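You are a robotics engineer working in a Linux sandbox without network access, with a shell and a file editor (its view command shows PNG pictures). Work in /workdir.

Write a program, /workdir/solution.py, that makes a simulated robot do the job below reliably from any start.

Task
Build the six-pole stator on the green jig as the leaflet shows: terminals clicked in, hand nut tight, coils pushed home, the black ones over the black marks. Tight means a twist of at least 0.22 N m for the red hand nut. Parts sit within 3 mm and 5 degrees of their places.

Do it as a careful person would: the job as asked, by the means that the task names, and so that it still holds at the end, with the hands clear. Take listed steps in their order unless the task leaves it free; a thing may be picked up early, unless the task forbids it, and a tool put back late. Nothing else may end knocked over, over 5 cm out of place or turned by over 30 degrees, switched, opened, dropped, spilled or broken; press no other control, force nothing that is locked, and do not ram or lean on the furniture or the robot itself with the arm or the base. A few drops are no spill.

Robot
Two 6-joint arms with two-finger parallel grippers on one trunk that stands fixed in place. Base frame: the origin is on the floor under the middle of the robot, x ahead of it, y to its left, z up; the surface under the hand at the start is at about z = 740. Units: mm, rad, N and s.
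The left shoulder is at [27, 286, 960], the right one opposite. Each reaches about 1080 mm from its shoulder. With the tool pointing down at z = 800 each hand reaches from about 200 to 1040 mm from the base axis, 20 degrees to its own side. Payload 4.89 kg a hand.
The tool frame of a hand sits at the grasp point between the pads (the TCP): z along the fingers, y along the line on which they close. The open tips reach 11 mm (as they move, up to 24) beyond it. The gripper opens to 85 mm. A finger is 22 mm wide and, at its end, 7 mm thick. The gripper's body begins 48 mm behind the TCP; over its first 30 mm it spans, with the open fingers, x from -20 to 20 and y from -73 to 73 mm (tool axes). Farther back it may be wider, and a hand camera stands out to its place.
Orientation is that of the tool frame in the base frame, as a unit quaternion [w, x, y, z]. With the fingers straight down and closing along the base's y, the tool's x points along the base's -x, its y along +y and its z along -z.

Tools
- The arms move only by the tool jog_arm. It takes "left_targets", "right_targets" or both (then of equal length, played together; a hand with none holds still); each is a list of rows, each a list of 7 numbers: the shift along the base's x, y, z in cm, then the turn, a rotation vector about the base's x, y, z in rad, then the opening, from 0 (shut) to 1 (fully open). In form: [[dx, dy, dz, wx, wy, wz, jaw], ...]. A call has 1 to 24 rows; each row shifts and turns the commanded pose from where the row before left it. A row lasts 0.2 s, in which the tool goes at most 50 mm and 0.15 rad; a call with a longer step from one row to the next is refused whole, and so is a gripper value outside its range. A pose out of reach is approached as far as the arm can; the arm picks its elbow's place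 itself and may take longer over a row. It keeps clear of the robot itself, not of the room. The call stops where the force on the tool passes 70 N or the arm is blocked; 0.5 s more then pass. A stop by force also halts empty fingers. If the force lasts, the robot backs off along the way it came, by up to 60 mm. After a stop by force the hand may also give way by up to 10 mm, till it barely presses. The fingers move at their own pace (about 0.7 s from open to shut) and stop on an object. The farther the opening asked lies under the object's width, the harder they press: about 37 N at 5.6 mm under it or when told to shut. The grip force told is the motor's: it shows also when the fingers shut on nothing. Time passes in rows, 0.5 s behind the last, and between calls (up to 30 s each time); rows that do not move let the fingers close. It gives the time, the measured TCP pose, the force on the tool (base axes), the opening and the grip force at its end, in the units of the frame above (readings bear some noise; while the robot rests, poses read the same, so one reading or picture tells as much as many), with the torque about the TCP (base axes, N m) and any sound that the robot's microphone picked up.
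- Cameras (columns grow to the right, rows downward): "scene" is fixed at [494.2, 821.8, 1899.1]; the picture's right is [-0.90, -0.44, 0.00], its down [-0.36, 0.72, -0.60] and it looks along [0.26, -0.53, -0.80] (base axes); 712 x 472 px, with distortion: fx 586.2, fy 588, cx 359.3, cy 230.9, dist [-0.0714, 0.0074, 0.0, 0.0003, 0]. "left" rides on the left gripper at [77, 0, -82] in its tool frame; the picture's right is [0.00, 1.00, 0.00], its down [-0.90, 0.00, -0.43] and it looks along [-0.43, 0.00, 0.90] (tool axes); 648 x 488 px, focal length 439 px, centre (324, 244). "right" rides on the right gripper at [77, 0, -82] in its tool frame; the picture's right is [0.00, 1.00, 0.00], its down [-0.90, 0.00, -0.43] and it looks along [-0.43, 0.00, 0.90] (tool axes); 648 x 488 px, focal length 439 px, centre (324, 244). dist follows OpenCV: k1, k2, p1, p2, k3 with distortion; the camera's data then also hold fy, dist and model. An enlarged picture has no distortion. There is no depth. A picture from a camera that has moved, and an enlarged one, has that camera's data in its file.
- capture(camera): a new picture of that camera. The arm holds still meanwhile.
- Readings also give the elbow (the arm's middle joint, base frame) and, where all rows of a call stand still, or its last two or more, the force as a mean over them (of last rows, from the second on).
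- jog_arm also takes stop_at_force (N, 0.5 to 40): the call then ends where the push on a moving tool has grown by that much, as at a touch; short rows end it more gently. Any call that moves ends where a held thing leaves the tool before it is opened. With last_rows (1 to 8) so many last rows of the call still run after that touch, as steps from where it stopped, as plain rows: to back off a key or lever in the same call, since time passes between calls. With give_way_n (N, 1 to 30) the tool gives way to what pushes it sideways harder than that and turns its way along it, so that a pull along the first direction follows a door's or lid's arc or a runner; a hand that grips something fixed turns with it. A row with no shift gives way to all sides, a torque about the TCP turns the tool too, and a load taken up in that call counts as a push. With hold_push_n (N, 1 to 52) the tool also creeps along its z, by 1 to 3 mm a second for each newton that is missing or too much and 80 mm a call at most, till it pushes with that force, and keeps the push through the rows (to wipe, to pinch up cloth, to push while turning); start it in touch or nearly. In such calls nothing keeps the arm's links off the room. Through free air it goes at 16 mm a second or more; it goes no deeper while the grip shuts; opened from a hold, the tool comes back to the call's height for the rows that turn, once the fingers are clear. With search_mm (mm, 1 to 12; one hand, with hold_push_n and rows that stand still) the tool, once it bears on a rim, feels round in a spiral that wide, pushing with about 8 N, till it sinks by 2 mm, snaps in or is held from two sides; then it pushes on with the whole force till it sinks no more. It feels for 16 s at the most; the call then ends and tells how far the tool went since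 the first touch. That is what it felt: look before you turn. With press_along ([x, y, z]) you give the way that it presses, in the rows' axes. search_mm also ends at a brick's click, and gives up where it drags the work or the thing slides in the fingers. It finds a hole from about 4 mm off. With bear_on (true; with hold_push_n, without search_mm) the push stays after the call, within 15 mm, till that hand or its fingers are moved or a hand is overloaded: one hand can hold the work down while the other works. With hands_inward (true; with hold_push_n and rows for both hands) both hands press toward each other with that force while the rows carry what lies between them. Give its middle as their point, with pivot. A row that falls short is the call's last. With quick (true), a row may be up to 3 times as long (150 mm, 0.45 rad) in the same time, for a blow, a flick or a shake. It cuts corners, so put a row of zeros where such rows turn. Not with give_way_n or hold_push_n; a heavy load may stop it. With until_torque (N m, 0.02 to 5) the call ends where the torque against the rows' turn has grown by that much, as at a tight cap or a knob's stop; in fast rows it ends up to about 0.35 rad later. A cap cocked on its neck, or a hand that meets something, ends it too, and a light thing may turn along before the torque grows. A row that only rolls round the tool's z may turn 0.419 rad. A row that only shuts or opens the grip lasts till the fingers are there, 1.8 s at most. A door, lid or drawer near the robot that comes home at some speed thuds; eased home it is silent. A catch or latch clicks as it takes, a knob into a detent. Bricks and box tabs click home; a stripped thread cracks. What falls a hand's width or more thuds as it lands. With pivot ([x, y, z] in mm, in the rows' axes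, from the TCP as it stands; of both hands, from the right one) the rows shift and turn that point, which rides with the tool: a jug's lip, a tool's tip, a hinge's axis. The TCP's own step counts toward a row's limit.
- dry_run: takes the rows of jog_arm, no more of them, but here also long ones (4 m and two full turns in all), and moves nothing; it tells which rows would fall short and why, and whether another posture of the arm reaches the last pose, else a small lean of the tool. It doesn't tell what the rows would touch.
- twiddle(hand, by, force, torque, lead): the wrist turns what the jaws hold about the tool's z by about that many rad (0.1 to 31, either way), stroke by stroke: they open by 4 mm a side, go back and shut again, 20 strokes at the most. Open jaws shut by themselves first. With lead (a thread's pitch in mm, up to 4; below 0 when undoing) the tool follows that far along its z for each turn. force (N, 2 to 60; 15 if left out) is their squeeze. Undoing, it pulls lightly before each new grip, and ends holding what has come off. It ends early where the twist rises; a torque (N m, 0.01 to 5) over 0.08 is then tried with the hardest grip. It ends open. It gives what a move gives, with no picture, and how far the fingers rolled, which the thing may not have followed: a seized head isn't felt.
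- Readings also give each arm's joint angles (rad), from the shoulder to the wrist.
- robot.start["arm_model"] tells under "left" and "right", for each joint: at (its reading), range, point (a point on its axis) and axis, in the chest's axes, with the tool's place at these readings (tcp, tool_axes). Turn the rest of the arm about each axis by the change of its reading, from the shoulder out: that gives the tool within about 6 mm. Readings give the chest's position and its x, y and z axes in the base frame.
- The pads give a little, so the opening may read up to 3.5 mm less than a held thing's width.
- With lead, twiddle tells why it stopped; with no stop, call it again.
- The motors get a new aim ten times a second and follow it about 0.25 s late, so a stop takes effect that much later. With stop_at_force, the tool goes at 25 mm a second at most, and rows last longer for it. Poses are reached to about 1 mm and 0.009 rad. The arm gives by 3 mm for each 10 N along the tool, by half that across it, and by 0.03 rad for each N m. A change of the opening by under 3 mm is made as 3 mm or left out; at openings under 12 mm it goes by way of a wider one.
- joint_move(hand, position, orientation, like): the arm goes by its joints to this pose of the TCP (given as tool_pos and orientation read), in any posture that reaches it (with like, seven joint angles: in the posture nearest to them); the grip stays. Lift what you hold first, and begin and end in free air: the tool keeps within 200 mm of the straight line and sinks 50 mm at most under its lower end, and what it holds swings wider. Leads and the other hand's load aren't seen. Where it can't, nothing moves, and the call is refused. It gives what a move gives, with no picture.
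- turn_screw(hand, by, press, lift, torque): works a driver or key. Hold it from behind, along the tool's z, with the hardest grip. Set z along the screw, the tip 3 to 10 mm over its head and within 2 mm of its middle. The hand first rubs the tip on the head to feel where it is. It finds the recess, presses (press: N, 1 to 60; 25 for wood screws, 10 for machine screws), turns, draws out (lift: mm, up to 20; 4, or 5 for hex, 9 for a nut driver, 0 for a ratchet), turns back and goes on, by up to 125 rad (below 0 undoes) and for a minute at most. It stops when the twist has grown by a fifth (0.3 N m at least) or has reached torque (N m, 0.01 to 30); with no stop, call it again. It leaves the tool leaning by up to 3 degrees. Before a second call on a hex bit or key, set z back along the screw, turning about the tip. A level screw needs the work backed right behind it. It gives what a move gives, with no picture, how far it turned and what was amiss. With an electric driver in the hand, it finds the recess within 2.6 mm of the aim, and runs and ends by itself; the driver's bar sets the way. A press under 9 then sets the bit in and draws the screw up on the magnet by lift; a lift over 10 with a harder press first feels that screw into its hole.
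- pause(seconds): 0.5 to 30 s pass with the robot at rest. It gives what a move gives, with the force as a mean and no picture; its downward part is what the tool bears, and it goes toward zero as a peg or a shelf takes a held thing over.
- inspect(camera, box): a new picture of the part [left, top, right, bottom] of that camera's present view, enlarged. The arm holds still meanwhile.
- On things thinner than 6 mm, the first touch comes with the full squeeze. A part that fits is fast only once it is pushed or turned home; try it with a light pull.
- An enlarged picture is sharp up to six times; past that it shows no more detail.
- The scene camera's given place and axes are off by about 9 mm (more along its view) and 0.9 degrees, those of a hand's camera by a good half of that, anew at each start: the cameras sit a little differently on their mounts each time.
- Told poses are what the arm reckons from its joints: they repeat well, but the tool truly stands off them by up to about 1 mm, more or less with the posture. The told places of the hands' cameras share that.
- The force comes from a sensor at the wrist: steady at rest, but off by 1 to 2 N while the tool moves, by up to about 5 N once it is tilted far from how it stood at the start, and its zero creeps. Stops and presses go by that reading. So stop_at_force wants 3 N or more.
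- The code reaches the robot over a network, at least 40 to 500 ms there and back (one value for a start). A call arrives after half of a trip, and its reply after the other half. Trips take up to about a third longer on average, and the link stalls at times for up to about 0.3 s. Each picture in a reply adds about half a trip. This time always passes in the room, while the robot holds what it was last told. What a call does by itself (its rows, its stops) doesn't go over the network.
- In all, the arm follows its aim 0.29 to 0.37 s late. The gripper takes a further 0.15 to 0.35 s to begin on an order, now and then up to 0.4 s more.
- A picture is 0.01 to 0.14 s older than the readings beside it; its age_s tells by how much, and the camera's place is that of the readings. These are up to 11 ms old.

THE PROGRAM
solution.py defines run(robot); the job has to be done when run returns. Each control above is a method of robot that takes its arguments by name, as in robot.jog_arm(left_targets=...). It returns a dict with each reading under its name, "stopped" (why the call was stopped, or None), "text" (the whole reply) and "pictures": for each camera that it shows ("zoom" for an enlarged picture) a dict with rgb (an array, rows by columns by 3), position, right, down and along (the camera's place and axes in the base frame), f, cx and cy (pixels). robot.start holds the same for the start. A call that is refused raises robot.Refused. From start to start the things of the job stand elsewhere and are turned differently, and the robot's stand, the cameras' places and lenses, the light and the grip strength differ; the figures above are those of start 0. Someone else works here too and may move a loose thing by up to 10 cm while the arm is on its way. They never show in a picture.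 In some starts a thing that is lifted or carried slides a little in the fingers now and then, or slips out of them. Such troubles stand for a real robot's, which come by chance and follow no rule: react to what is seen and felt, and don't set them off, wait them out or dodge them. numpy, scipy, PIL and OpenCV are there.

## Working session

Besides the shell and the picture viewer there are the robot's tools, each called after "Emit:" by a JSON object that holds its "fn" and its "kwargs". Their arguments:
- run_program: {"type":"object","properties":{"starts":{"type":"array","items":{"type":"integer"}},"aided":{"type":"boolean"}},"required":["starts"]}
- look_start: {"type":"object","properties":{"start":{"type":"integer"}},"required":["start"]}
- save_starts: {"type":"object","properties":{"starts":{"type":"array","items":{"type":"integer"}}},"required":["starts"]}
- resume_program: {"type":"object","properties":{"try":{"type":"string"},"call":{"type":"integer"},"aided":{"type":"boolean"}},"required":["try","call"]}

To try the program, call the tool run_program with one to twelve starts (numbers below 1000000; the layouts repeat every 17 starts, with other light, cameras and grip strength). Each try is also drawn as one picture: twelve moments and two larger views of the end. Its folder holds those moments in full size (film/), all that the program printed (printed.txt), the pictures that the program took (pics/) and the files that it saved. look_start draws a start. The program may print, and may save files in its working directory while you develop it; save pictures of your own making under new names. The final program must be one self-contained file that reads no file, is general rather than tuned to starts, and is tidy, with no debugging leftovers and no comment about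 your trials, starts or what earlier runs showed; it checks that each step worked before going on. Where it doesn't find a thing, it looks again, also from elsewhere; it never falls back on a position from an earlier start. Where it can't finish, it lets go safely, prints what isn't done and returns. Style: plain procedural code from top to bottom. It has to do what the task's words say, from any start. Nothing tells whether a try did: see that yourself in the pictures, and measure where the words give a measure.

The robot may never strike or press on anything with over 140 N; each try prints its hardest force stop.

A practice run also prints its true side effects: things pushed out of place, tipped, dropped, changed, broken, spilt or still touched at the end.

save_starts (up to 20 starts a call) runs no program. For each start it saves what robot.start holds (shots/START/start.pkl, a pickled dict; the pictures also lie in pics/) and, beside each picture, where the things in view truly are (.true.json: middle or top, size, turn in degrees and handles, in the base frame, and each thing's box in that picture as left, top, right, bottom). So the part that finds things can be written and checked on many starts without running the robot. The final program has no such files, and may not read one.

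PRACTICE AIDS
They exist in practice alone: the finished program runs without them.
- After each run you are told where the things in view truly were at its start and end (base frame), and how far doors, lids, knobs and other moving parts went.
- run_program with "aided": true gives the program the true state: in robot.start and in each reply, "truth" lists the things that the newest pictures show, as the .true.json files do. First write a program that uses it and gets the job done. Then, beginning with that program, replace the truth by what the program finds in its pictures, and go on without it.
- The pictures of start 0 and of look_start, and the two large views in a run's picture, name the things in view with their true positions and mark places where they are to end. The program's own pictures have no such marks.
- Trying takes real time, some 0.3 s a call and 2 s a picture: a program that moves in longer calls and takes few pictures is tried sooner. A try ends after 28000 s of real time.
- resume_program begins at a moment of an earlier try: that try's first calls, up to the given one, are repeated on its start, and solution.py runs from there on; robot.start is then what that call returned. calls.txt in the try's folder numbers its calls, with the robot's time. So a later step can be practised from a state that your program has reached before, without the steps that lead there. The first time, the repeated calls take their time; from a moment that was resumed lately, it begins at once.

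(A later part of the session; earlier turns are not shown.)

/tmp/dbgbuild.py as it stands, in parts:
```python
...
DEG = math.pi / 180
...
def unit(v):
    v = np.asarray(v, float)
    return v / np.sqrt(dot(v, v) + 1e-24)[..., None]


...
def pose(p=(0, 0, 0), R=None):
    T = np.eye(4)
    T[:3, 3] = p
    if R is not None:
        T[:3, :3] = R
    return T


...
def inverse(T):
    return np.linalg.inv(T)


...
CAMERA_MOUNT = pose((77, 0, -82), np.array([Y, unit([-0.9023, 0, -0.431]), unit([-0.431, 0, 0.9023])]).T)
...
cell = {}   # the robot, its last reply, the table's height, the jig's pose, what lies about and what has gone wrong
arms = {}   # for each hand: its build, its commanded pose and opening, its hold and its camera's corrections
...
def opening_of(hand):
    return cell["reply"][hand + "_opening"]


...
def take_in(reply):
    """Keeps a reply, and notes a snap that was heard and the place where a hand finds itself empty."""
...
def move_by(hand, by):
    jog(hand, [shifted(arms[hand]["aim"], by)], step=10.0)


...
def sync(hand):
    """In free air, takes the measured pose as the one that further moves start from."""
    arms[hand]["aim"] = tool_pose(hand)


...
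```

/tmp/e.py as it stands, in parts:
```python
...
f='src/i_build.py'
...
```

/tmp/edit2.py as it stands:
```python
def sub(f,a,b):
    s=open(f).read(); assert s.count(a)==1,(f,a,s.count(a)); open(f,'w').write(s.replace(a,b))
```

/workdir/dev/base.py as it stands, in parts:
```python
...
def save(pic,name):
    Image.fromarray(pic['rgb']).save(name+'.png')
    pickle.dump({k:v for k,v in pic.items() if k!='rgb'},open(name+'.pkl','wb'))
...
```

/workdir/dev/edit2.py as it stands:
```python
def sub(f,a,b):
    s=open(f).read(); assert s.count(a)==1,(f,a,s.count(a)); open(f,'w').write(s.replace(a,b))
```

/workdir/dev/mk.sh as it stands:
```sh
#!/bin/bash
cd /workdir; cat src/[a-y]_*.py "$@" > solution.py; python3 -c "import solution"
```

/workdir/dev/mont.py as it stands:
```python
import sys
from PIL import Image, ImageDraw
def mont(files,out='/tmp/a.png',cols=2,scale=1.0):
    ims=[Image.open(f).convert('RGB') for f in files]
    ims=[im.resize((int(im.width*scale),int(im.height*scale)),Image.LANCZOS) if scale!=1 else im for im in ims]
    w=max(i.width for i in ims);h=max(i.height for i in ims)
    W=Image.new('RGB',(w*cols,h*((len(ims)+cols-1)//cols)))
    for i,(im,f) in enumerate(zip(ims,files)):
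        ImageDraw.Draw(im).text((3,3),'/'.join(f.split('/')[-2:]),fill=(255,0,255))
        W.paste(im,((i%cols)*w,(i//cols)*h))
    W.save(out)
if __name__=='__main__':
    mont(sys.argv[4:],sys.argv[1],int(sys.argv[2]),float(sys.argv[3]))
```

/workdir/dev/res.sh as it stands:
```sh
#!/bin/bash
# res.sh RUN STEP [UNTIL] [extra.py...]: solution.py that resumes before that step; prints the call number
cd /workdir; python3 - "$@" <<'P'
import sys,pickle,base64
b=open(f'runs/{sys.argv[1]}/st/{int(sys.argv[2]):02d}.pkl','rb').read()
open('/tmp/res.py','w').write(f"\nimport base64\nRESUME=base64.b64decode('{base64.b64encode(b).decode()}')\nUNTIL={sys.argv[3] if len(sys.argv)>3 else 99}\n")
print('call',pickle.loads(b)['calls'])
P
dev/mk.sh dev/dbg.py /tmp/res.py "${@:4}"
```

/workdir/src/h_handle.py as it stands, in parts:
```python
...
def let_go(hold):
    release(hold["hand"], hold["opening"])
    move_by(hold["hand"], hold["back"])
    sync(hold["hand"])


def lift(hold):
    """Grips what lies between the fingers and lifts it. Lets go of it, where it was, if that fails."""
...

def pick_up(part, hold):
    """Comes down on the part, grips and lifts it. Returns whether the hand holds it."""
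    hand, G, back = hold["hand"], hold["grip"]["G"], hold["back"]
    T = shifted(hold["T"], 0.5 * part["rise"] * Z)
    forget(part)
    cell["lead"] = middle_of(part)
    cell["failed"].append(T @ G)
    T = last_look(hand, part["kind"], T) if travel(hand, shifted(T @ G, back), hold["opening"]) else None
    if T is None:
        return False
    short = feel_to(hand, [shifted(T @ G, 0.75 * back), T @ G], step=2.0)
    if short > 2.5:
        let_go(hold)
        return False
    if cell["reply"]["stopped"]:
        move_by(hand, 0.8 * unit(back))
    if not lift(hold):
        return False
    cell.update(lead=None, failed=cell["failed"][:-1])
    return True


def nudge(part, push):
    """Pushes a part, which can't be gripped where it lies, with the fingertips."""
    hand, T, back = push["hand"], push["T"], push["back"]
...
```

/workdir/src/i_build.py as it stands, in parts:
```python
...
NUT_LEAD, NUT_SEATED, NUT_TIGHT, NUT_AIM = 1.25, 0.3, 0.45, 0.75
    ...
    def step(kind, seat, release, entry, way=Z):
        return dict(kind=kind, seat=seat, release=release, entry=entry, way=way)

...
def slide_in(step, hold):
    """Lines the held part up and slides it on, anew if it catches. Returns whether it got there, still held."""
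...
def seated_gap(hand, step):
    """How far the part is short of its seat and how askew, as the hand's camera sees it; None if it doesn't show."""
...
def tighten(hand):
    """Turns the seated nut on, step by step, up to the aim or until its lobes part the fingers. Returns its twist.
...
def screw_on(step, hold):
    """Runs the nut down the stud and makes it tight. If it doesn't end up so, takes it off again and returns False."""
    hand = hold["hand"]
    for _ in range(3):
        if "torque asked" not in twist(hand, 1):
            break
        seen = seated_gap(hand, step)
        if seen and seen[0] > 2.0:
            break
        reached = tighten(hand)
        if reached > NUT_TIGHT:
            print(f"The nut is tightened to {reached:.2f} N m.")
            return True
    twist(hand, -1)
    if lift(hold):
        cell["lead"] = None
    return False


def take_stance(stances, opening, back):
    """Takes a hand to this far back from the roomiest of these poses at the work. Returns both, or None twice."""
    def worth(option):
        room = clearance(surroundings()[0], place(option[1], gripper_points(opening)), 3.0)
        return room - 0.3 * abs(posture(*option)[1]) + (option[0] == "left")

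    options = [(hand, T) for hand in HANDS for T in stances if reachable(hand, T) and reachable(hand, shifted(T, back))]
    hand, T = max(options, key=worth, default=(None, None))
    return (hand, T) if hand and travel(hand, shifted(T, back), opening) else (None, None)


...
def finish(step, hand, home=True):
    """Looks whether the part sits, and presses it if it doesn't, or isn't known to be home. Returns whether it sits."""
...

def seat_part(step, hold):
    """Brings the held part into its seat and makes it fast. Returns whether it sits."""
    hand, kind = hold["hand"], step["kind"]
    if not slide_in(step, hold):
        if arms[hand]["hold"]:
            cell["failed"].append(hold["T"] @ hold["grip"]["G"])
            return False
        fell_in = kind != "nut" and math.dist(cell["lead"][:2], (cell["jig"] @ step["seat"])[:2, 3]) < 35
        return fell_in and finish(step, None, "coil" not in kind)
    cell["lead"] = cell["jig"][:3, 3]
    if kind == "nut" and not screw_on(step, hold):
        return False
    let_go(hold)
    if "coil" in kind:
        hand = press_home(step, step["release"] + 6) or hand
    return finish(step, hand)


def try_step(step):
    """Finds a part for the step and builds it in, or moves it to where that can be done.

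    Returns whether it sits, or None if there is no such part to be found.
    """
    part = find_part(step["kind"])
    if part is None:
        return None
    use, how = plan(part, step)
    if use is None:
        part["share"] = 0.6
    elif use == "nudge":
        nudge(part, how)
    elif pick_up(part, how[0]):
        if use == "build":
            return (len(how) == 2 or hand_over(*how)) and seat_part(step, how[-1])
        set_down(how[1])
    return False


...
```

View /tmp/m.png

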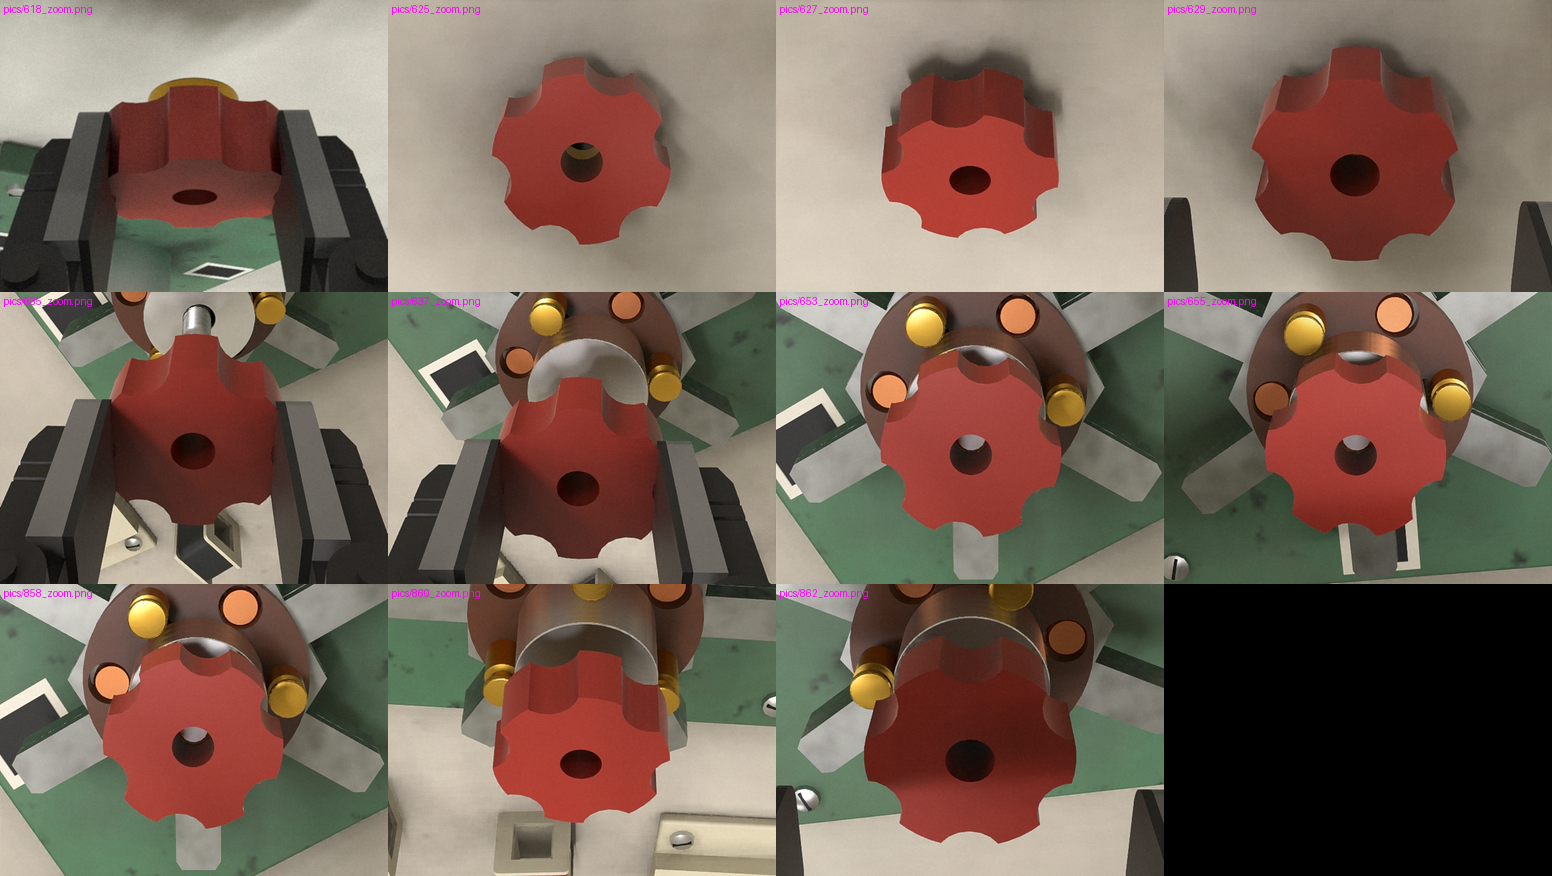

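```bash
cd /workdir; for f in $(grep -l "shut on nothing\|hold nothing" runs/*/trace.txt); do echo $f; grep -n -B6 -A8 "shut on nothing" $f | cut -c1-230 | head -40; grep -n "twiddle" $f | cut -c1-230; done; echo; grep -h -B3 -A3 "twiddle" runs/056_start121/trace.txt | cut -c1-230 | head -24; sed -n 55,99p dev/dbg.py
```

```text
runs/054_start113/trace.txt
84-  #467 twiddle left {'hand': 'left', 'by': 31, 'lead': 1.25, 'torque': 0.8} pos[720.5, 199.2, 857.1] F[0.4, 0.6, -0.3] M[-0.11, 0.03, -0.02] open 48.4 g0.0 stop=the twist at the wrist rose to the torque asked for fingers rolled
85- < twist the twist at the wrist rose to the torque asked for cpu0
86- > twist left 1 t=1375.6 call=470
87-  #471 twiddle left {'hand': 'left', 'by': 31, 'lead': 1.25, 'torque': 1.0} pos[720.4, 199.2, 856.9] F[0.3, 0.3, -0.8] M[-0.08, 0.03, -0.04] open 48.4 g0.1 stop=the twist at the wrist rose to the torque asked for fingers rolled
88- < twist the twist at the wrist rose to the torque asked for cpu0
89- > twist left 1 t=1393.5 call=474
90:  #475 twiddle left {'hand': 'left', 'by': 31, 'lead': 1.25, 'torque': 1.3} pos[704.5, 179.7, 863.0] F[0.3, 0.3, -0.5] M[-0.05, 0.02, -0.02] open 0.0 g28.5 stop=the grip shut on nothing fingers rolled: 6.283 | strokes: 3 | stop
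91: < twist the grip shut on nothing cpu0
92- > twist left 1 t=1458.2 call=478
93-  #479 twiddle left {'hand': 'left', 'by': 31, 'lead': 1.25, 'torque': 1.7} pos[704.3, 180.0, 863.8] F[0.4, 0.6, 0.1] M[-0.11, 0.04, -0.03] open 0.0 g28.4 stop=the jaws are shut, and hold nothing fingers rolled: 0.0 | strokes: 
94- < twist the jaws are shut, and hold nothing cpu0
95- > twist left 1 t=1464.7 call=482
96-  #483 twiddle left {'hand': 'left', 'by': 31, 'lead': 1.25, 'torque': 2.2} pos[704.2, 179.9, 863.7] F[0.5, 0.6, -0.9] M[-0.09, 0.06, -0.02] open 0.0 g27.8 stop=the jaws are shut, and hold nothing fingers rolled: 0.0 | strokes:
97- < twist the jaws are shut, and hold nothing cpu0
73:  #453 twiddle left {'hand': 'left', 'by': 31, 'lead': 1.25, 'torque': 0.3} pos[720.2, 200.3, 859.6] F[0.2, 0.5, -0.3] M[-0.09, 0.01, -0.03] open 48.1 g0.0 stop=None fingers rolled: 17.977 | strokes: 7
74:  #454 twiddle left {'hand': 'left', 'by': 31, 'lead': 1.25, 'torque': 0.3} pos[720.5, 200.1, 857.4] F[-0.1, 0.5, -0.2] M[-0.09, -0.03, -0.04] open 48.1 g0.1 stop=None fingers rolled: 15.708 | strokes: 6
75:  #455 twiddle left {'hand': 'left', 'by': 31, 'lead': 1.25, 'torque': 0.3} pos[720.5, 199.9, 856.9] F[-0.2, 0.3, -0.2] M[-0.06, -0.03, -0.03] open 48.1 g0.0 stop=the twist at the wrist rose to the torque asked for fingers roll
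78:  #459 twiddle left {'hand': 'left', 'by': 31, 'lead': 1.25, 'torque': 0.45} pos[720.5, 199.9, 856.9] F[-0.3, 0.4, 0.0] M[-0.07, -0.06, -0.01] open 48.1 g0.1 stop=the twist at the wrist rose to the torque asked for fingers roll
81:  #463 twiddle left {'hand': 'left', 'by': 31, 'lead': 1.25, 'torque': 0.6} pos[720.3, 199.6, 857.0] F[0.2, -0.2, -0.3] M[-0.01, 0.02, -0.03] open 48.1 g0.1 stop=the twist at the wrist rose to the torque asked for fingers rolle
84:  #467 twiddle left {'hand': 'left', 'by': 31, 'lead': 1.25, 'torque': 0.8} pos[720.5, 199.2, 857.1] F[0.4, 0.6, -0.3] M[-0.11, 0.03, -0.02] open 48.4 g0.0 stop=the twist at the wrist rose to the torque asked for fingers rolled
87:  #471 twiddle left {'hand': 'left', 'by': 31, 'lead': 1.25, 'torque': 1.0} pos[720.4, 199.2, 856.9] F[0.3, 0.3, -0.8] M[-0.08, 0.03, -0.04] open 48.4 g0.1 stop=the twist at the wrist rose to the torque asked for fingers rolled
90:  #475 twiddle left {'hand': 'left', 'by': 31, 'lead': 1.25, 'torque': 1.3} pos[704.5, 179.7, 863.0] F[0.3, 0.3, -0.5] M[-0.05, 0.02, -0.02] open 0.0 g28.5 stop=the grip shut on nothing fingers rolled: 6.283 | strokes: 3 | stop
93:  #479 twiddle left {'hand': 'left', 'by': 31, 'lead': 1.25, 'torque': 1.7} pos[704.3, 180.0, 863.8] F[0.4, 0.6, 0.1] M[-0.11, 0.04, -0.03] open 0.0 g28.4 stop=the jaws are shut, and hold nothing fingers rolled: 0.0 | strokes: 
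96:  #483 twiddle left {'hand': 'left', 'by': 31, 'lead': 1.25, 'torque': 2.2} pos[704.2, 179.9, 863.7] F[0.5, 0.6, -0.9] M[-0.09, 0.06, -0.02] open 0.0 g27.8 stop=the jaws are shut, and hold nothing fingers rolled: 0.0 | strokes:

 < slide_in True cpu1
 > screw_on <step nut [ 0.  0. 40.]> <left w35.4 o48.4 c0.0 tilt0 tool[718.  49. 866.] G[ 0.   0.  33.2]> t=979.0 call=414
  > twist left 1 t=979.0 call=414
   #415 twiddle left {'hand': 'left', 'by': 31, 'lead': 1.25, 'torque': 0.3} pos[719.9, 49.9, 856.7] F[-0.5, -0.6, 0.1] M[0.13, -0.07, 0.01] open 48.0 g0.1 stop=None fingers rolled: 18.151 | strokes: 7
   #416 twiddle left {'hand': 'left', 'by': 31, 'lead': 1.25, 'torque': 0.3} pos[720.3, 49.7, 853.8] F[-0.2, -0.6, 0.4] M[0.12, -0.01, 0.01] open 48.0 g0.1 stop=None fingers rolled: 15.708 | strokes: 6
   #417 twiddle left {'hand': 'left', 'by': 31, 'lead': 1.25, 'torque': 0.3} pos[720.2, 49.5, 853.3] F[-1.0, -0.6, 0.0] M[0.13, -0.13, 0.01] open 48.0 g0.0 stop=the twist at the wrist rose to the torque asked for fingers rolled: 3
  < twist the twist at the wrist rose to the torque asked for cpu0
  > seated_gap left <step nut [ 0.  0. 40.]> t=1149.9 call=417
   fit[seat_in] jig v156 share 1.00 moved [ 0.1  -0.07  0.13] [ 0.   0.  -0.1]
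                for i,(sh,px) in enumerate(best.values()):
                    for u,w in px: cv2.circle(im,(int(u*16),int(w*16)),10,[(255,0,255),(0,255,255),(0,255,0)][i%3],-1,cv2.LINE_AA,4)
                cv2.putText(im,f"v{v.get('id')} {who} "+' '.join(f'{n} {b[0]:.2f}' for n,b in best.items()),(4,16),0,.55,(255,255,0),2)
                _os.makedirs('ov',exist_ok=True); _Im.fromarray(im).save(f"ov/{v.get('id'):03d}.jpg",quality=85)
    return T,share
_run=run
def run(robot):
    for name in('jog_arm','twiddle','capture','inspect','pause','joint_move'):
        def w(f=getattr(robot,name),name=name,**k):
            try: r=f(**k)
            except robot.Refused as e: _p('! refused',name,str(e)[:200]); raise
            _D['calls']+=1
            if name in('capture','inspect'): return r
            h='left' if 'left_targets' in k or k.get('hand')=='left' else 'right'
            extra=[l for l in r['text'].split('\n') if not l.startswith(('time_s','left_','right_','chest','left joints','right joints'))]
            opts={a:b for a,b in k.items() if 'targets' not in a}
            if opts or extra or r['stopped'] or (name=='jog_arm' and len(k[h+'_targets'])==1):
                _p(f"#{_D['calls']} {name} {h} {opts} pos{r[h+'_tool_pos']} F{r[h+'_contact_force']} M{r[h+'_wrist_torque']} open {r[h+'_opening']} g{r[h+'_gripper_force']} stop={r['stopped']}",' | '.join(extra))
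            return r
        setattr(robot,name,w)
    _do=globals()['do_step']
    def do_step(step):
        _os.makedirs('st',exist_ok=True)
        strip=lambda L:[{k:v for k,v in p.items() if k!='seen'} for p in L]
        _pk.dump(dict(arms=arms,table=cell['table'],jig=cell['jig'],parts=strip(cell['parts']),built=strip(cell['built']),fix=_D.get('fix'),calls=_D['calls']),open(f"st/{len(cell['built']):02d}.pkl",'wb'))
        if not cell['built']:
            for p in cell['parts']: _p('known',_s(p))
        return _do(step)
    globals()['do_step']=do_step
    _add=globals()['add_fixture']
    def add_fixture(shape,T):
        n=[k for k in('JIG','LEAFLET','RACK','PEDESTAL','WALL') if globals()[k] is shape][0]; _D.setdefault('fix',[]).append((n,T)); _p('fixture',n,_ps(T)); _add(shape,T)
    globals()['add_fixture']=add_fixture
    if 'RESUME' in globals():
        st=_pk.loads(RESUME)
        def _set_up(robot):
            cell.update(robot=robot,reply=robot.start,parts=st['parts'],fixtures=[],built=st['built'],table=st['table'],jig=st['jig'],snapped=False,lead=None,failed=[],record=[])
            arms.update(st['arms']); _D['calls']=st['calls']
            for n,T in st['fix']: add_fixture(globals()[n],T)
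            if 'pictures' not in robot.start or 'left' not in robot.start['pictures']: robot.start['pictures']={h:robot.capture(camera=h)['pictures'][h] for h in HANDS}
            cell['reply']=robot.pause(seconds=0.5)
        _steps=steps
        globals().update(set_up=_set_up,locate_jig=lambda:True,survey=lambda:None,steps=lambda:_steps()[:globals().get('UNTIL',99)])
    _run(robot)
_strays_in=strays_in
```

```bash
cd /workdir; python3 - <<'E'
from PIL import Image
import glob
fs=sorted(glob.glob('runs/059_start227/film/*.png')); print(fs)
ims=[Image.open(f) for f in fs[9:11]]; print(ims[0].size)
w,h=ims[0].size
out=Image.new('RGB',(1400,700))
for i,im in enumerate(ims): out.paste(im.crop((int(w*.38),int(h*.3),int(w*.38)+int(h*.38),int(h*.68))).resize((700,700),Image.LANCZOS),(700*i,0))
out.save('/tmp/f.png')
E
P=runs/059_start226/pics; awk '$1>=50 && $1<=130' runs/059_start226/calls.txt | tr '\n' ';' | sed 's/jog_arm/j/g; s/ s / /g'; ls $P | grep png | sort -n | sed -n 24,62p | tr '\n' ' '
```

```text
['runs/059_start227/film/00_0s.png', 'runs/059_start227/film/01_68s.png', 'runs/059_start227/film/02_138s.png', 'runs/059_start227/film/03_212s.png', 'runs/059_start227/film/04_339s.png', 'runs/059_start227/film/05_535s.png', 'runs/059_start227/film/06_823s.png', 'runs/059_start227/film/07_1070s.png', 'runs/059_start227/film/08_1334s.png', 'runs/059_start227/film/09_1570s.png', 'runs/059_start227/film/10_1975s.png', 'runs/059_start227/film/11_2414s.png']
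(640, 400)
50 98.9 j;51 99.0 capture;52 117.3 j;53 122.8 j;54 123.6 j;55 123.7 capture;56 127.7 j;57 127.8 capture;58 131.8 j;59 131.9 capture;60 136.7 j;61 136.7 capture;62 137.6 inspect;63 140.9 j;64 141.0 inspect;65 146.9 j;66 146.9 inspect;67 151.1 j;68 152.3 j;69 154.4 j;70 156.9 j;71 158.4 pause;72 160.3 j;73 160.3 inspect;74 164.1 j;75 168.9 j;76 169.0 inspect;77 174.1 j;78 179.5 j;79 179.6 inspect;80 185.3 j;81 187.9 j;82 188.0 inspect;83 193.8 j;84 196.2 j;85 196.3 capture;86 200.4 j;87 200.4 capture;88 204.5 j;89 204.6 capture;90 239.0 j;91 239.1 capture;92 240.3 inspect;93 243.6 j;94 243.7 inspect;95 249.9 j;96 249.9 inspect;97 254.1 j;98 255.6 j;99 257.6 j;100 260.1 j;101 260.2 inspect;102 264.6 j;103 264.6 inspect;104 269.6 j;105 270.8 j;106 272.3 j;107 272.3 inspect;108 276.0 j;109 276.0 capture;110 280.1 j;111 280.1 capture;112 284.2 j;113 284.3 capture;114 289.3 j;115 289.3 capture;116 290.4 inspect;117 293.7 j;118 293.8 inspect;119 301.6 j;120 301.7 inspect;121 305.9 j;122 307.1 j;123 309.2 j;124 313.1 j;125 313.2 inspect;126 317.6 j;127 317.6 inspect;128 321.6 j;129 322.8 j;130 324.3 j;060_right.png 062_right.png 065_right.png 071_left.png 073_left.png 076_left.png 078_left.png 079_zoom.png 082_zoom.png 084_zoom.png 093_zoom.png 097_zoom.png 101_zoom.png 104_zoom.png 108_left.png 110_left.png 113_left.png 116_left.png 117_zoom.png 119_zoom.png 121_zoom.png 127_zoom.png 129_zoom.png 134_zoom.png 136_left.png 138_left.png 141_left.png 143_left.png 144_zoom.png 146_zoom.png 149_zoom.png 154_zoom.png 157_zoom.png 161_zoom.png 163_left.png 165_left.png 168_left.png 170_left.png 171_zoom.png 
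```

View /tmp/f.png

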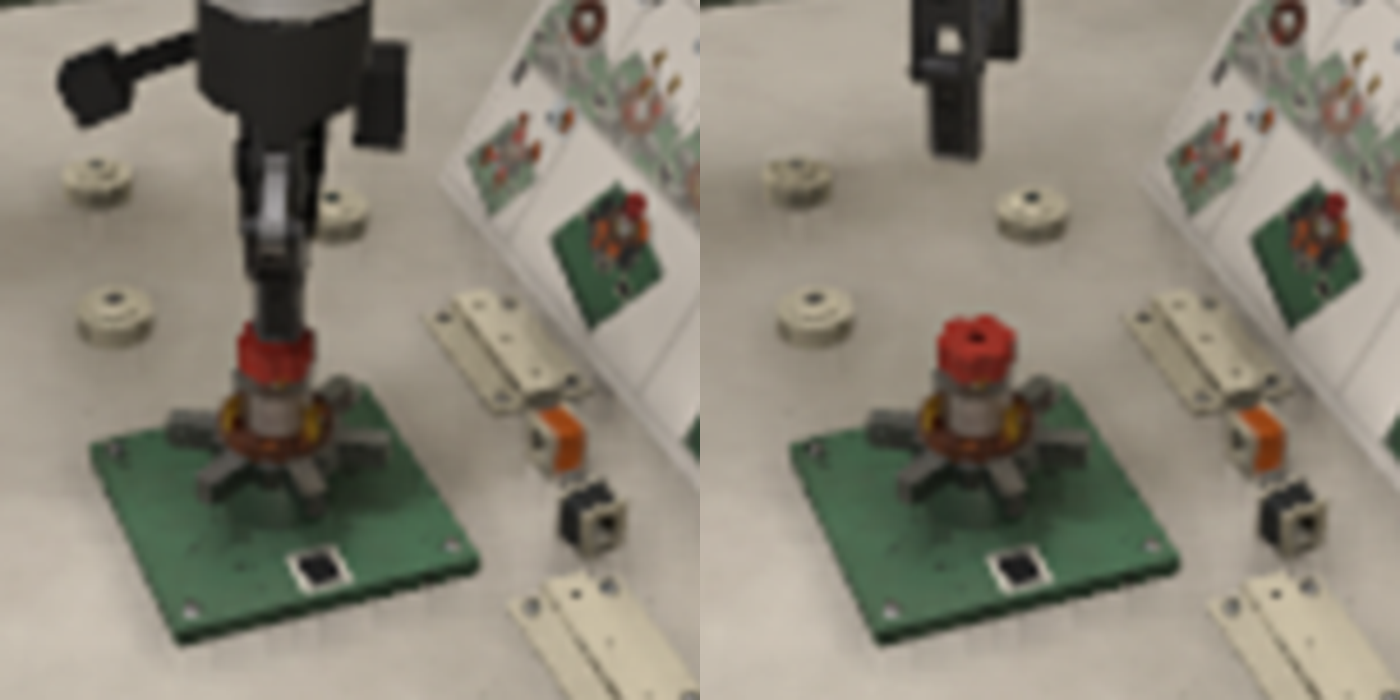

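```bash
cd /workdir; P=runs/059_start226/pics; python3 dev/mont.py /tmp/m.png 4 0.62 $P/082_zoom.png $P/084_zoom.png $P/093_zoom.png $P/097_zoom.png $P/101_zoom.png $P/104_zoom.png $P/110_left.png $P/117_zoom.png $P/119_zoom.png $P/121_zoom.png $P/134_zoom.png $P/161_zoom.png
python3 - <<'E'
exec(open('/workdir/dev/lg.py').read())
import json
for run in sorted(glob.glob('runs/05[89]_start*')):
    calls=[l.split() for l in open(run+'/calls.txt')]
    k=next(i for i,c in enumerate(calls) if c[3]=='twiddle')
    n=sum(c[3] in('capture','inspect') for c in calls[:k])
    fs=[f for f in sorted(glob.glob(run+'/pics/*.json'),key=lambda f:int(f.split('/')[-1].split('_')[0])) if not f.split('/')[-1].startswith('000')]
    p=json.load(open(fs[n-1])); axes=Rotation.from_matrix(np.array([p['right'],p['down'],p['along']]).T).as_matrix()
    tool=pose(p['position'],axes)@inverse(CAMERA_MOUNT)
    print(run,fs[n-1].split('/')[-1],tool[:3,3].round(1),round(math.degrees(math.acos(-tool[2,2])),1))
E
grep -h "twiddle" runs/05[3-6]*/trace.txt | grep "stop=None" | sed 's/.*pos\[[^,]*, [^,]*, \([0-9.]*\)\].*rolled: \([0-9.]*\).*/\1 \2/' | awk '$2>17{print $1}' | sort -n | tr '\n' ' '
```

```text
runs/058_start210 521_zoom.json [769.5  -1.5 871.4] 0.4
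runs/058_start211 495_zoom.json [820.6 198.6 870.9] 0.2
runs/058_start212 524_zoom.json [771.4  98.6 871.6] 0.4
runs/058_start213 494_zoom.json [620.2 150.7 871.1] 0.1
runs/058_start214 518_zoom.json [820. 149. 870.] 0.3
runs/058_start215 601_zoom.json [721.  198.5 872.1] 0.7
runs/058_start216 451_zoom.json [769.7 100.7 871.2] 0.0
runs/058_start217 516_zoom.json [669.7  48.3 870.9] 0.5
runs/058_start218 466_zoom.json [669.5  48.5 871.2] 0.6
runs/058_start219 484_zoom.json [769.6 149.6 871.4] 0.2
runs/059_start220 458_zoom.json [671.4  49.1 872.2] 0.4
runs/059_start221 499_zoom.json [820.9 100.6 871. ] 0.3
runs/059_start222 470_zoom.json [ 6.729e+02 -3.000e-01  8.716e+02] 0.6
runs/059_start223 466_zoom.json [720.5  48.9 871. ] 0.2
runs/059_start224 485_zoom.json [668.2   0.9 871.1] 0.1
runs/059_start225 467_zoom.json [719.9  50.4 871.5] 0.3
runs/059_start226 524_zoom.json [718.5 149.8 871.1] 0.3
runs/059_start227 637_zoom.json [771.1   1.  878. ] 2.1
runs/059_start228 490_zoom.json [820.2 198.5 871. ] 0.2
runs/059_start229 501_zoom.json [770.2  98.2 870.2] 0.1
852.5 856.6 856.7 856.9 857.6 857.7 857.9 857.9 858.3 858.6 859.0 859.4 859.6 860.1 860.6 
```

View /tmp/m.png

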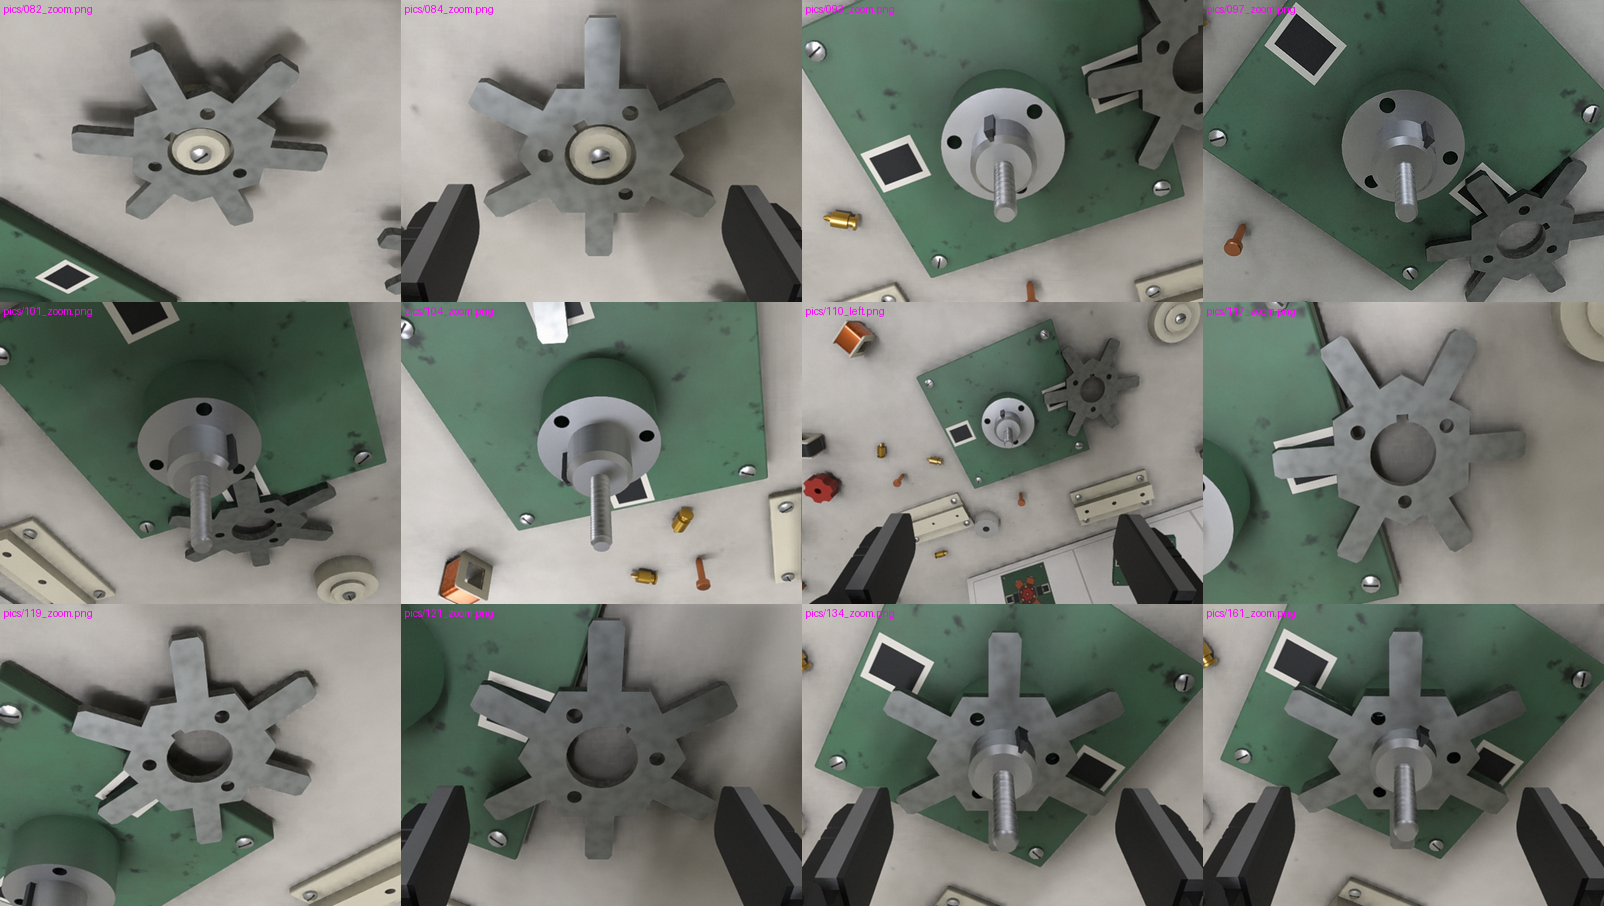

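```bash
cd /workdir; cp -r src dev/old/v13pre; python3 - <<'E'
exec(open('/workdir/dev/edit2.py').read())
sub('src/h_handle.py', '''def pick_up(part, hold):
    """Comes down on the part, grips and lifts it. Returns whether the hand holds it."""
''', '''def come_down(part, hold):
    """Sets the open fingers astride the part. Returns whether they got there."""
''')
sub('src/h_handle.py', '''        move_by(hand, 0.8 * unit(back))
    if not lift(hold):
        return False
''', '''        move_by(hand, 0.8 * unit(back))
    return True


def pick_up(part, hold):
    """Comes down on the part, grips and lifts it. Returns whether the hand holds it."""
    if not come_down(part, hold) or not lift(hold):
        return False
''')
sub('src/i_build.py', '''    """Runs the nut down the stud and makes it tight. If it doesn't end up so, takes it off again and returns False."""
    hand = hold["hand"]
    for _ in range(3):
        if "torque asked" not in twist(hand, 1):
            break
        seen = seated_gap(hand, step)
        if seen and seen[0] > 2.0:
            break
        reached = tighten(hand)
''', '''    """Runs the nut down the stud and makes it tight. Returns whether it is; one that jams is taken off again."""
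    hand, seated = hold["hand"], cell["jig"] @ step["seat"] @ hold["grip"]["G"]
    for _ in range(3):
        if "torque asked" not in twist(hand, 1):
            print(f"The {hand} hand has lost its hold on the nut.")
            let_go(hold)
            return False
        seen = seated_gap(hand, step)
        if seen and seen[0] > 2.0:
            break
        move_by(hand, (seated - arms[hand]["aim"])[2, 3] * Z)
        reached = tighten(hand)
''')
sub('src/i_build.py', '''def take_stance(stances, opening, back):''', '''def on_stud(part):
    """Whether the part is the nut and stands upright on the stud, where its thread may already hold it."""
    T = inverse(cell["jig"]) @ part["T"]
    return part["kind"] == "nut" and math.hypot(*T[:2, 3]) < 3.0 and T[2, 2] > math.cos(5 * DEG)


def take_stance(stances, opening, back):''')
sub('src/i_build.py', '''def seat_part(step, hold):
    """Brings the held part into its seat and makes it fast. Returns whether it sits."""
    hand, kind = hold["hand"], step["kind"]
    if not slide_in(step, hold):
        if arms[hand]["hold"]:
            cell["failed"].append(hold["T"] @ hold["grip"]["G"])
            return False
        fell_in = kind != "nut" and math.dist(cell["lead"][:2], (cell["jig"] @ step["seat"])[:2, 3]) < 35
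        return fell_in and finish(step, None, "coil" not in kind)
    cell["lead"] = cell["jig"][:3, 3]
''', '''def make_fast(step, hold):
    """Lets the part go at its seat; the nut is screwed on first, a coil pushed home after. Returns whether it sits."""
    hand, kind = hold["hand"], step["kind"]
    cell["lead"] = cell["jig"][:3, 3]
''')
sub('src/i_build.py', '''    return finish(step, hand)


def try_step''', '''    return finish(step, hand)


def seat_part(step, hold):
    """Brings the held part into its seat and makes it fast. Returns whether it sits."""
    if slide_in(step, hold):
        return make_fast(step, hold)
    if arms[hold["hand"]]["hold"]:
        cell["failed"].append(hold["T"] @ hold["grip"]["G"])
        return False
    fell_in = step["kind"] != "nut" and math.dist(cell["lead"][:2], (cell["jig"] @ step["seat"])[:2, 3]) < 35
    return fell_in and finish(step, None, "coil" not in step["kind"])


def try_step''')
sub('src/i_build.py', '''        nudge(part, how)
''', '''        nudge(part, how)
    elif use == "build" and on_stud(part):
        return come_down(part, how[0]) and make_fast(step, how[0])
''')
E
awk 'length>120' src/*.py
cat > dev/x_shallow.py <<'E'

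_F=dict(n=0)
_twist0=twist
def twist(hand,sense):
    if sense>0 and _F['n']==0:
        _F['n']=1
        arms[hand]['hold']=None
        take_in(cell['robot'].twiddle(hand=hand,by=7,lead=NUT_LEAD,torque=NUT_SEATED)); sync(hand); arms[hand]['opening']=opening_of(hand)
        move_by(hand,16*Z); sync(hand)
    elif sense>0 and _F['n']==1:
        _F['n']=2
        move_by(hand,5*Z); sync(hand)
    return _twist0(hand,sense)
E
dev/res.sh 056_start121 11 12 dev/x_shallow.py
```

```text
call 393
```

Emit:
{"fn": "resume_program", "kwargs": {"try": "056_start121", "call": 393, "aided": true}}

```text
start 121: the program ran to its end; ended at 1262 s after 77 calls; force stops 0; side effects: none; picture: runs/060_start121/film.png
truly, at the start (base frame, mm): lamination pack middle [690.0, 235.0, 756.0], turned -78.0 degrees; lamination pack middle [720.0, 380.0, 756.0], turned -110.0 degrees; lamination pack middle [840.0, 295.0, 756.0], turned -82.0 degrees; copper rivet middle [839.0, -228.0, 752.0], turned -44.0 degrees; copper rivet middle [511.0, -6.0, 752.0], turned -69.0 degrees; copper rivet middle [827.0, 2.0, 752.0], turned 179.0 degrees; copper coil middle [750.0, -207.0, 754.0], turned 130.0 degrees; copper coil middle [602.0, 132.0, 754.0], turned -28.0 degrees; black coil middle [882.0, -229.0, 754.0], turned -33.0 degrees; copper coil middle [816.0, 203.0, 754.0], turned 114.0 degrees; copper coil middle [605.0, 29.0, 754.0], turned -94.0 degrees; black coil middle [674.0, -228.0, 754.0], turned -161.0 degrees; terminal plate middle [755.0, -310.0, 757.0], turned -75.0 degrees; clamp collar middle [692.0, -120.0, 750.0], turned -18.0 degrees; brass terminal middle [838.0, 38.0, 744.0], turned -17.0 degrees; brass terminal middle [741.0,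 143.0, 744.0], turned -60.0 degrees
truly, at the end (base frame, mm): lamination pack middle [720.0, 50.0, 787.0], turned -90.0 degrees; lamination pack middle [720.0, 50.0, 782.0], turned -90.0 degrees; lamination pack middle [721.0, 50.0, 791.0], turned -90.0 degrees; copper rivet middle [710.0, 68.0, 786.0], turned -75.0 degrees; copper rivet middle [709.0, 32.0, 786.0], turned -13.0 degrees; copper rivet middle [741.0, 50.0, 786.0], turned 177.0 degrees; copper coil middle [750.0, -207.0, 754.0], turned 130.0 degrees; copper coil middle [602.0, 132.0, 754.0], turned -28.0 degrees; black coil middle [882.0, -229.0, 754.0], turned -33.0 degrees; copper coil middle [816.0, 203.0, 754.0], turned 114.0 degrees; copper coil middle [605.0, 29.0, 754.0], turned -94.0 degrees; black coil middle [674.0, -228.0, 754.0], turned -161.0 degrees; terminal plate middle [720.0, 50.0, 797.0], turned -90.0 degrees; clamp collar middle [720.0, 49.0, 810.0], turned -4.0 degrees; brass terminal middle [730.0, 69.0, 804.0], turned -152.0 degrees; brass terminal middle [730.0, 32.0, 804.0], turned 130.0 degrees
The left hand has lost its hold on the nut.
The nut is tightened to 0.78 N m.
The stator is built.
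```

```bash
cd /workdir; grep -n "twiddle\|> screw_on\|< screw_on\|< seated_gap\|< examine\|! plan\|< tighten\|< finish\|< do_step\|> search" runs/060_start121/trace.txt | cut -c1-220; dev/mk.sh; md5sum solution.py; cp solution.py dev/old/final_v13.py; grep -n "open(\|truth\|pickle\|_F\[\|RESUME" solution.py; python3 -m pyflakes solution.py 2>&1 | head; sed -n '/^def screw_on/,/^def take_stance/p;/^def make_fast/,/^def do_step/p' solution.py
```

```text
23: < examine <nut [667.1 -52.  751.3] up[ 0. -0.  1.] s1.00 rise-0.26> cpu2
26: ! plan <nut [667.1 -52.  751.3] up[ 0. -0.  1.] s1.00 rise-0.26> rel [ -51. -101.  -30.] build pl/0412.pkl
47: > screw_on <step nut [ 0.  0. 40.]> <left w35.4 o48.4 c0.0 tilt0 tool[718.  49. 866.] G[ 0.   0.  33.2]> t=990.6 call=422
48:  #423 twiddle left {'hand': 'left', 'by': 7, 'lead': 1.25, 'torque': 0.3} pos[719.8, 50.0, 859.3] F[-0.8, -0.5, 0.1] M[0.11, -0.1, 0.0] open 48.0 g0.1 stop=None fingers rolled: 6.999 | strokes: 4
50:   #425 twiddle left {'hand': 'left', 'by': 31, 'lead': 1.25, 'torque': 0.3} pos[719.9, 49.9, 875.5] F[-1.5, 0.2, -0.2] M[0.0, -0.19, 0.0] open 0.0 g29.3 stop=the jaws are shut, and hold nothing fingers rolled: 0.0 | 
53: < screw_on False cpu0
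54: > search nut [718.21  49.26 780.85] t=1029.5 call=427
62:   < examine <nut [718.4  49.3 837.4] up[0. 0. 1.] s1.00 rise0.00> cpu3
67: ! plan <nut [718.4  49.3 837.4] up[0. 0. 1.] s1.00 rise0.00> rel [ 0. -0. 57.] build pl/0438.pkl
69: > screw_on <step nut [ 0.  0. 40.]> <left w35.4 o48.4 c0.0 tilt0 tool[718.  49. 860.] G[ 0.   0.  33.2]> t=1086.6 call=441
71:   #443 twiddle left {'hand': 'left', 'by': 31, 'lead': 1.25, 'torque': 0.3} pos[719.3, 49.9, 860.3] F[-0.6, -1.2, 0.0] M[0.21, -0.09, 0.02] open 48.0 g0.1 stop=None fingers rolled: 18.5 | strokes: 7
72:   #444 twiddle left {'hand': 'left', 'by': 31, 'lead': 1.25, 'torque': 0.3} pos[719.5, 50.0, 858.9] F[-1.0, -0.8, 0.7] M[0.16, -0.11, 0.03] open 48.0 g0.0 stop=the twist at the wrist rose to the torque asked for fing
80:  < seated_gap (-0.36, 0.01) cpu1
99: < screw_on True cpu1
108:  < seated_gap (-0.13, 0.00) cpu1
109: < finish True cpu1
110:< do_step True cpu31
090a29d6dc3b521ab1bbd3c884b4c2bd  solution.py
python3.13: No module named pyflakes
def screw_on(step, hold):
    """Runs the nut down the stud and makes it tight. Returns whether it is; one that jams is taken off again."""
    hand, seated = hold["hand"], cell["jig"] @ step["seat"] @ hold["grip"]["G"]
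    for _ in range(3):
        if "torque asked" not in twist(hand, 1):
            print(f"The {hand} hand has lost its hold on the nut.")
            let_go(hold)
            return False
        seen = seated_gap(hand, step)
        if seen and seen[0] > 2.0:
            break
        move_by(hand, (seated - arms[hand]["aim"])[2, 3] * Z)
        reached = tighten(hand)
        if reached > NUT_TIGHT:
            print(f"The nut is tightened to {reached:.2f} N m.")
            return True
    twist(hand, -1)
    if lift(hold):
        cell["lead"] = None
    return False


def on_stud(part):
    """Whether the part is the nut and stands upright on the stud, where its thread may already hold it."""
    T = inverse(cell["jig"]) @ part["T"]
    return part["kind"] == "nut" and math.hypot(*T[:2, 3]) < 3.0 and T[2, 2] > math.cos(5 * DEG)


def take_stance(stances, opening, back):
def make_fast(step, hold):
    """Lets the part go at its seat; the nut is screwed on first, a coil pushed home after. Returns whether it sits."""
    hand, kind = hold["hand"], step["kind"]
    cell["lead"] = cell["jig"][:3, 3]
    if kind == "nut" and not screw_on(step, hold):
        return False
    let_go(hold)
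    if "coil" in kind:
        hand = press_home(step, step["release"] + 6) or hand
    return finish(step, hand)


def seat_part(step, hold):
    """Brings the held part into its seat and makes it fast. Returns whether it sits."""
    if slide_in(step, hold):
        return make_fast(step, hold)
    if arms[hold["hand"]]["hold"]:
        cell["failed"].append(hold["T"] @ hold["grip"]["G"])
        return False
    fell_in = step["kind"] != "nut" and math.dist(cell["lead"][:2], (cell["jig"] @ step["seat"])[:2, 3]) < 35
    return fell_in and finish(step, None, "coil" not in step["kind"])


def try_step(step):
    """Finds a part for the step and builds it in, or moves it to where that can be done.

    Returns whether it sits, or None if there is no such part to be found.
    """
    part = find_part(step["kind"])
    if part is None:
        return None
    use, how = plan(part, step)
    if use is None:
        part["share"] = 0.6
    elif use == "nudge":
        nudge(part, how)
    elif use == "build" and on_stud(part):
        return come_down(part, how[0]) and make_fast(step, how[0])
    elif pick_up(part, how[0]):
        if use == "build":
            return (len(how) == 2 or hand_over(*how)) and seat_part(step, how[-1])
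        set_down(how[1])
    return False


def do_step(step):
```

```bash
cd /workdir; python3 - <<'E'
exec(open('/workdir/dev/edit2.py').read())
sub('src/i_build.py', '''        if "torque asked" not in twist(hand, 1):
            print(''', '''        ending = twist(hand, 1)
        if "nothing" in ending:
            print(''')
sub('src/i_build.py', '''        if seen and seen[0] > 2.0:
''', '''        if "torque asked" not in ending or (seen and seen[0] > 2.0):
''')
E
dev/mk.sh; awk 'length>120' solution.py; cp solution.py dev/old/final_v13.py; md5sum solution.py; grep -c "open(\|truth\|pickle\|RESUME" solution.py; sed -n '/^def screw_on/,/^def on_stud/p' solution.py
```

```text
a2d7692004f306c372f44d708e20b5e5  solution.py
0
def screw_on(step, hold):
    """Runs the nut down the stud and makes it tight. Returns whether it is; one that jams is taken off again."""
    hand, seated = hold["hand"], cell["jig"] @ step["seat"] @ hold["grip"]["G"]
    for _ in range(3):
        ending = twist(hand, 1)
        if "nothing" in ending:
            print(f"The {hand} hand has lost its hold on the nut.")
            let_go(hold)
            return False
        seen = seated_gap(hand, step)
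        if "torque asked" not in ending or (seen and seen[0] > 2.0):
            break
        move_by(hand, (seated - arms[hand]["aim"])[2, 3] * Z)
        reached = tighten(hand)
        if reached > NUT_TIGHT:
            print(f"The nut is tightened to {reached:.2f} N m.")
            return True
    twist(hand, -1)
    if lift(hold):
        cell["lead"] = None
    return False


def on_stud(part):
```

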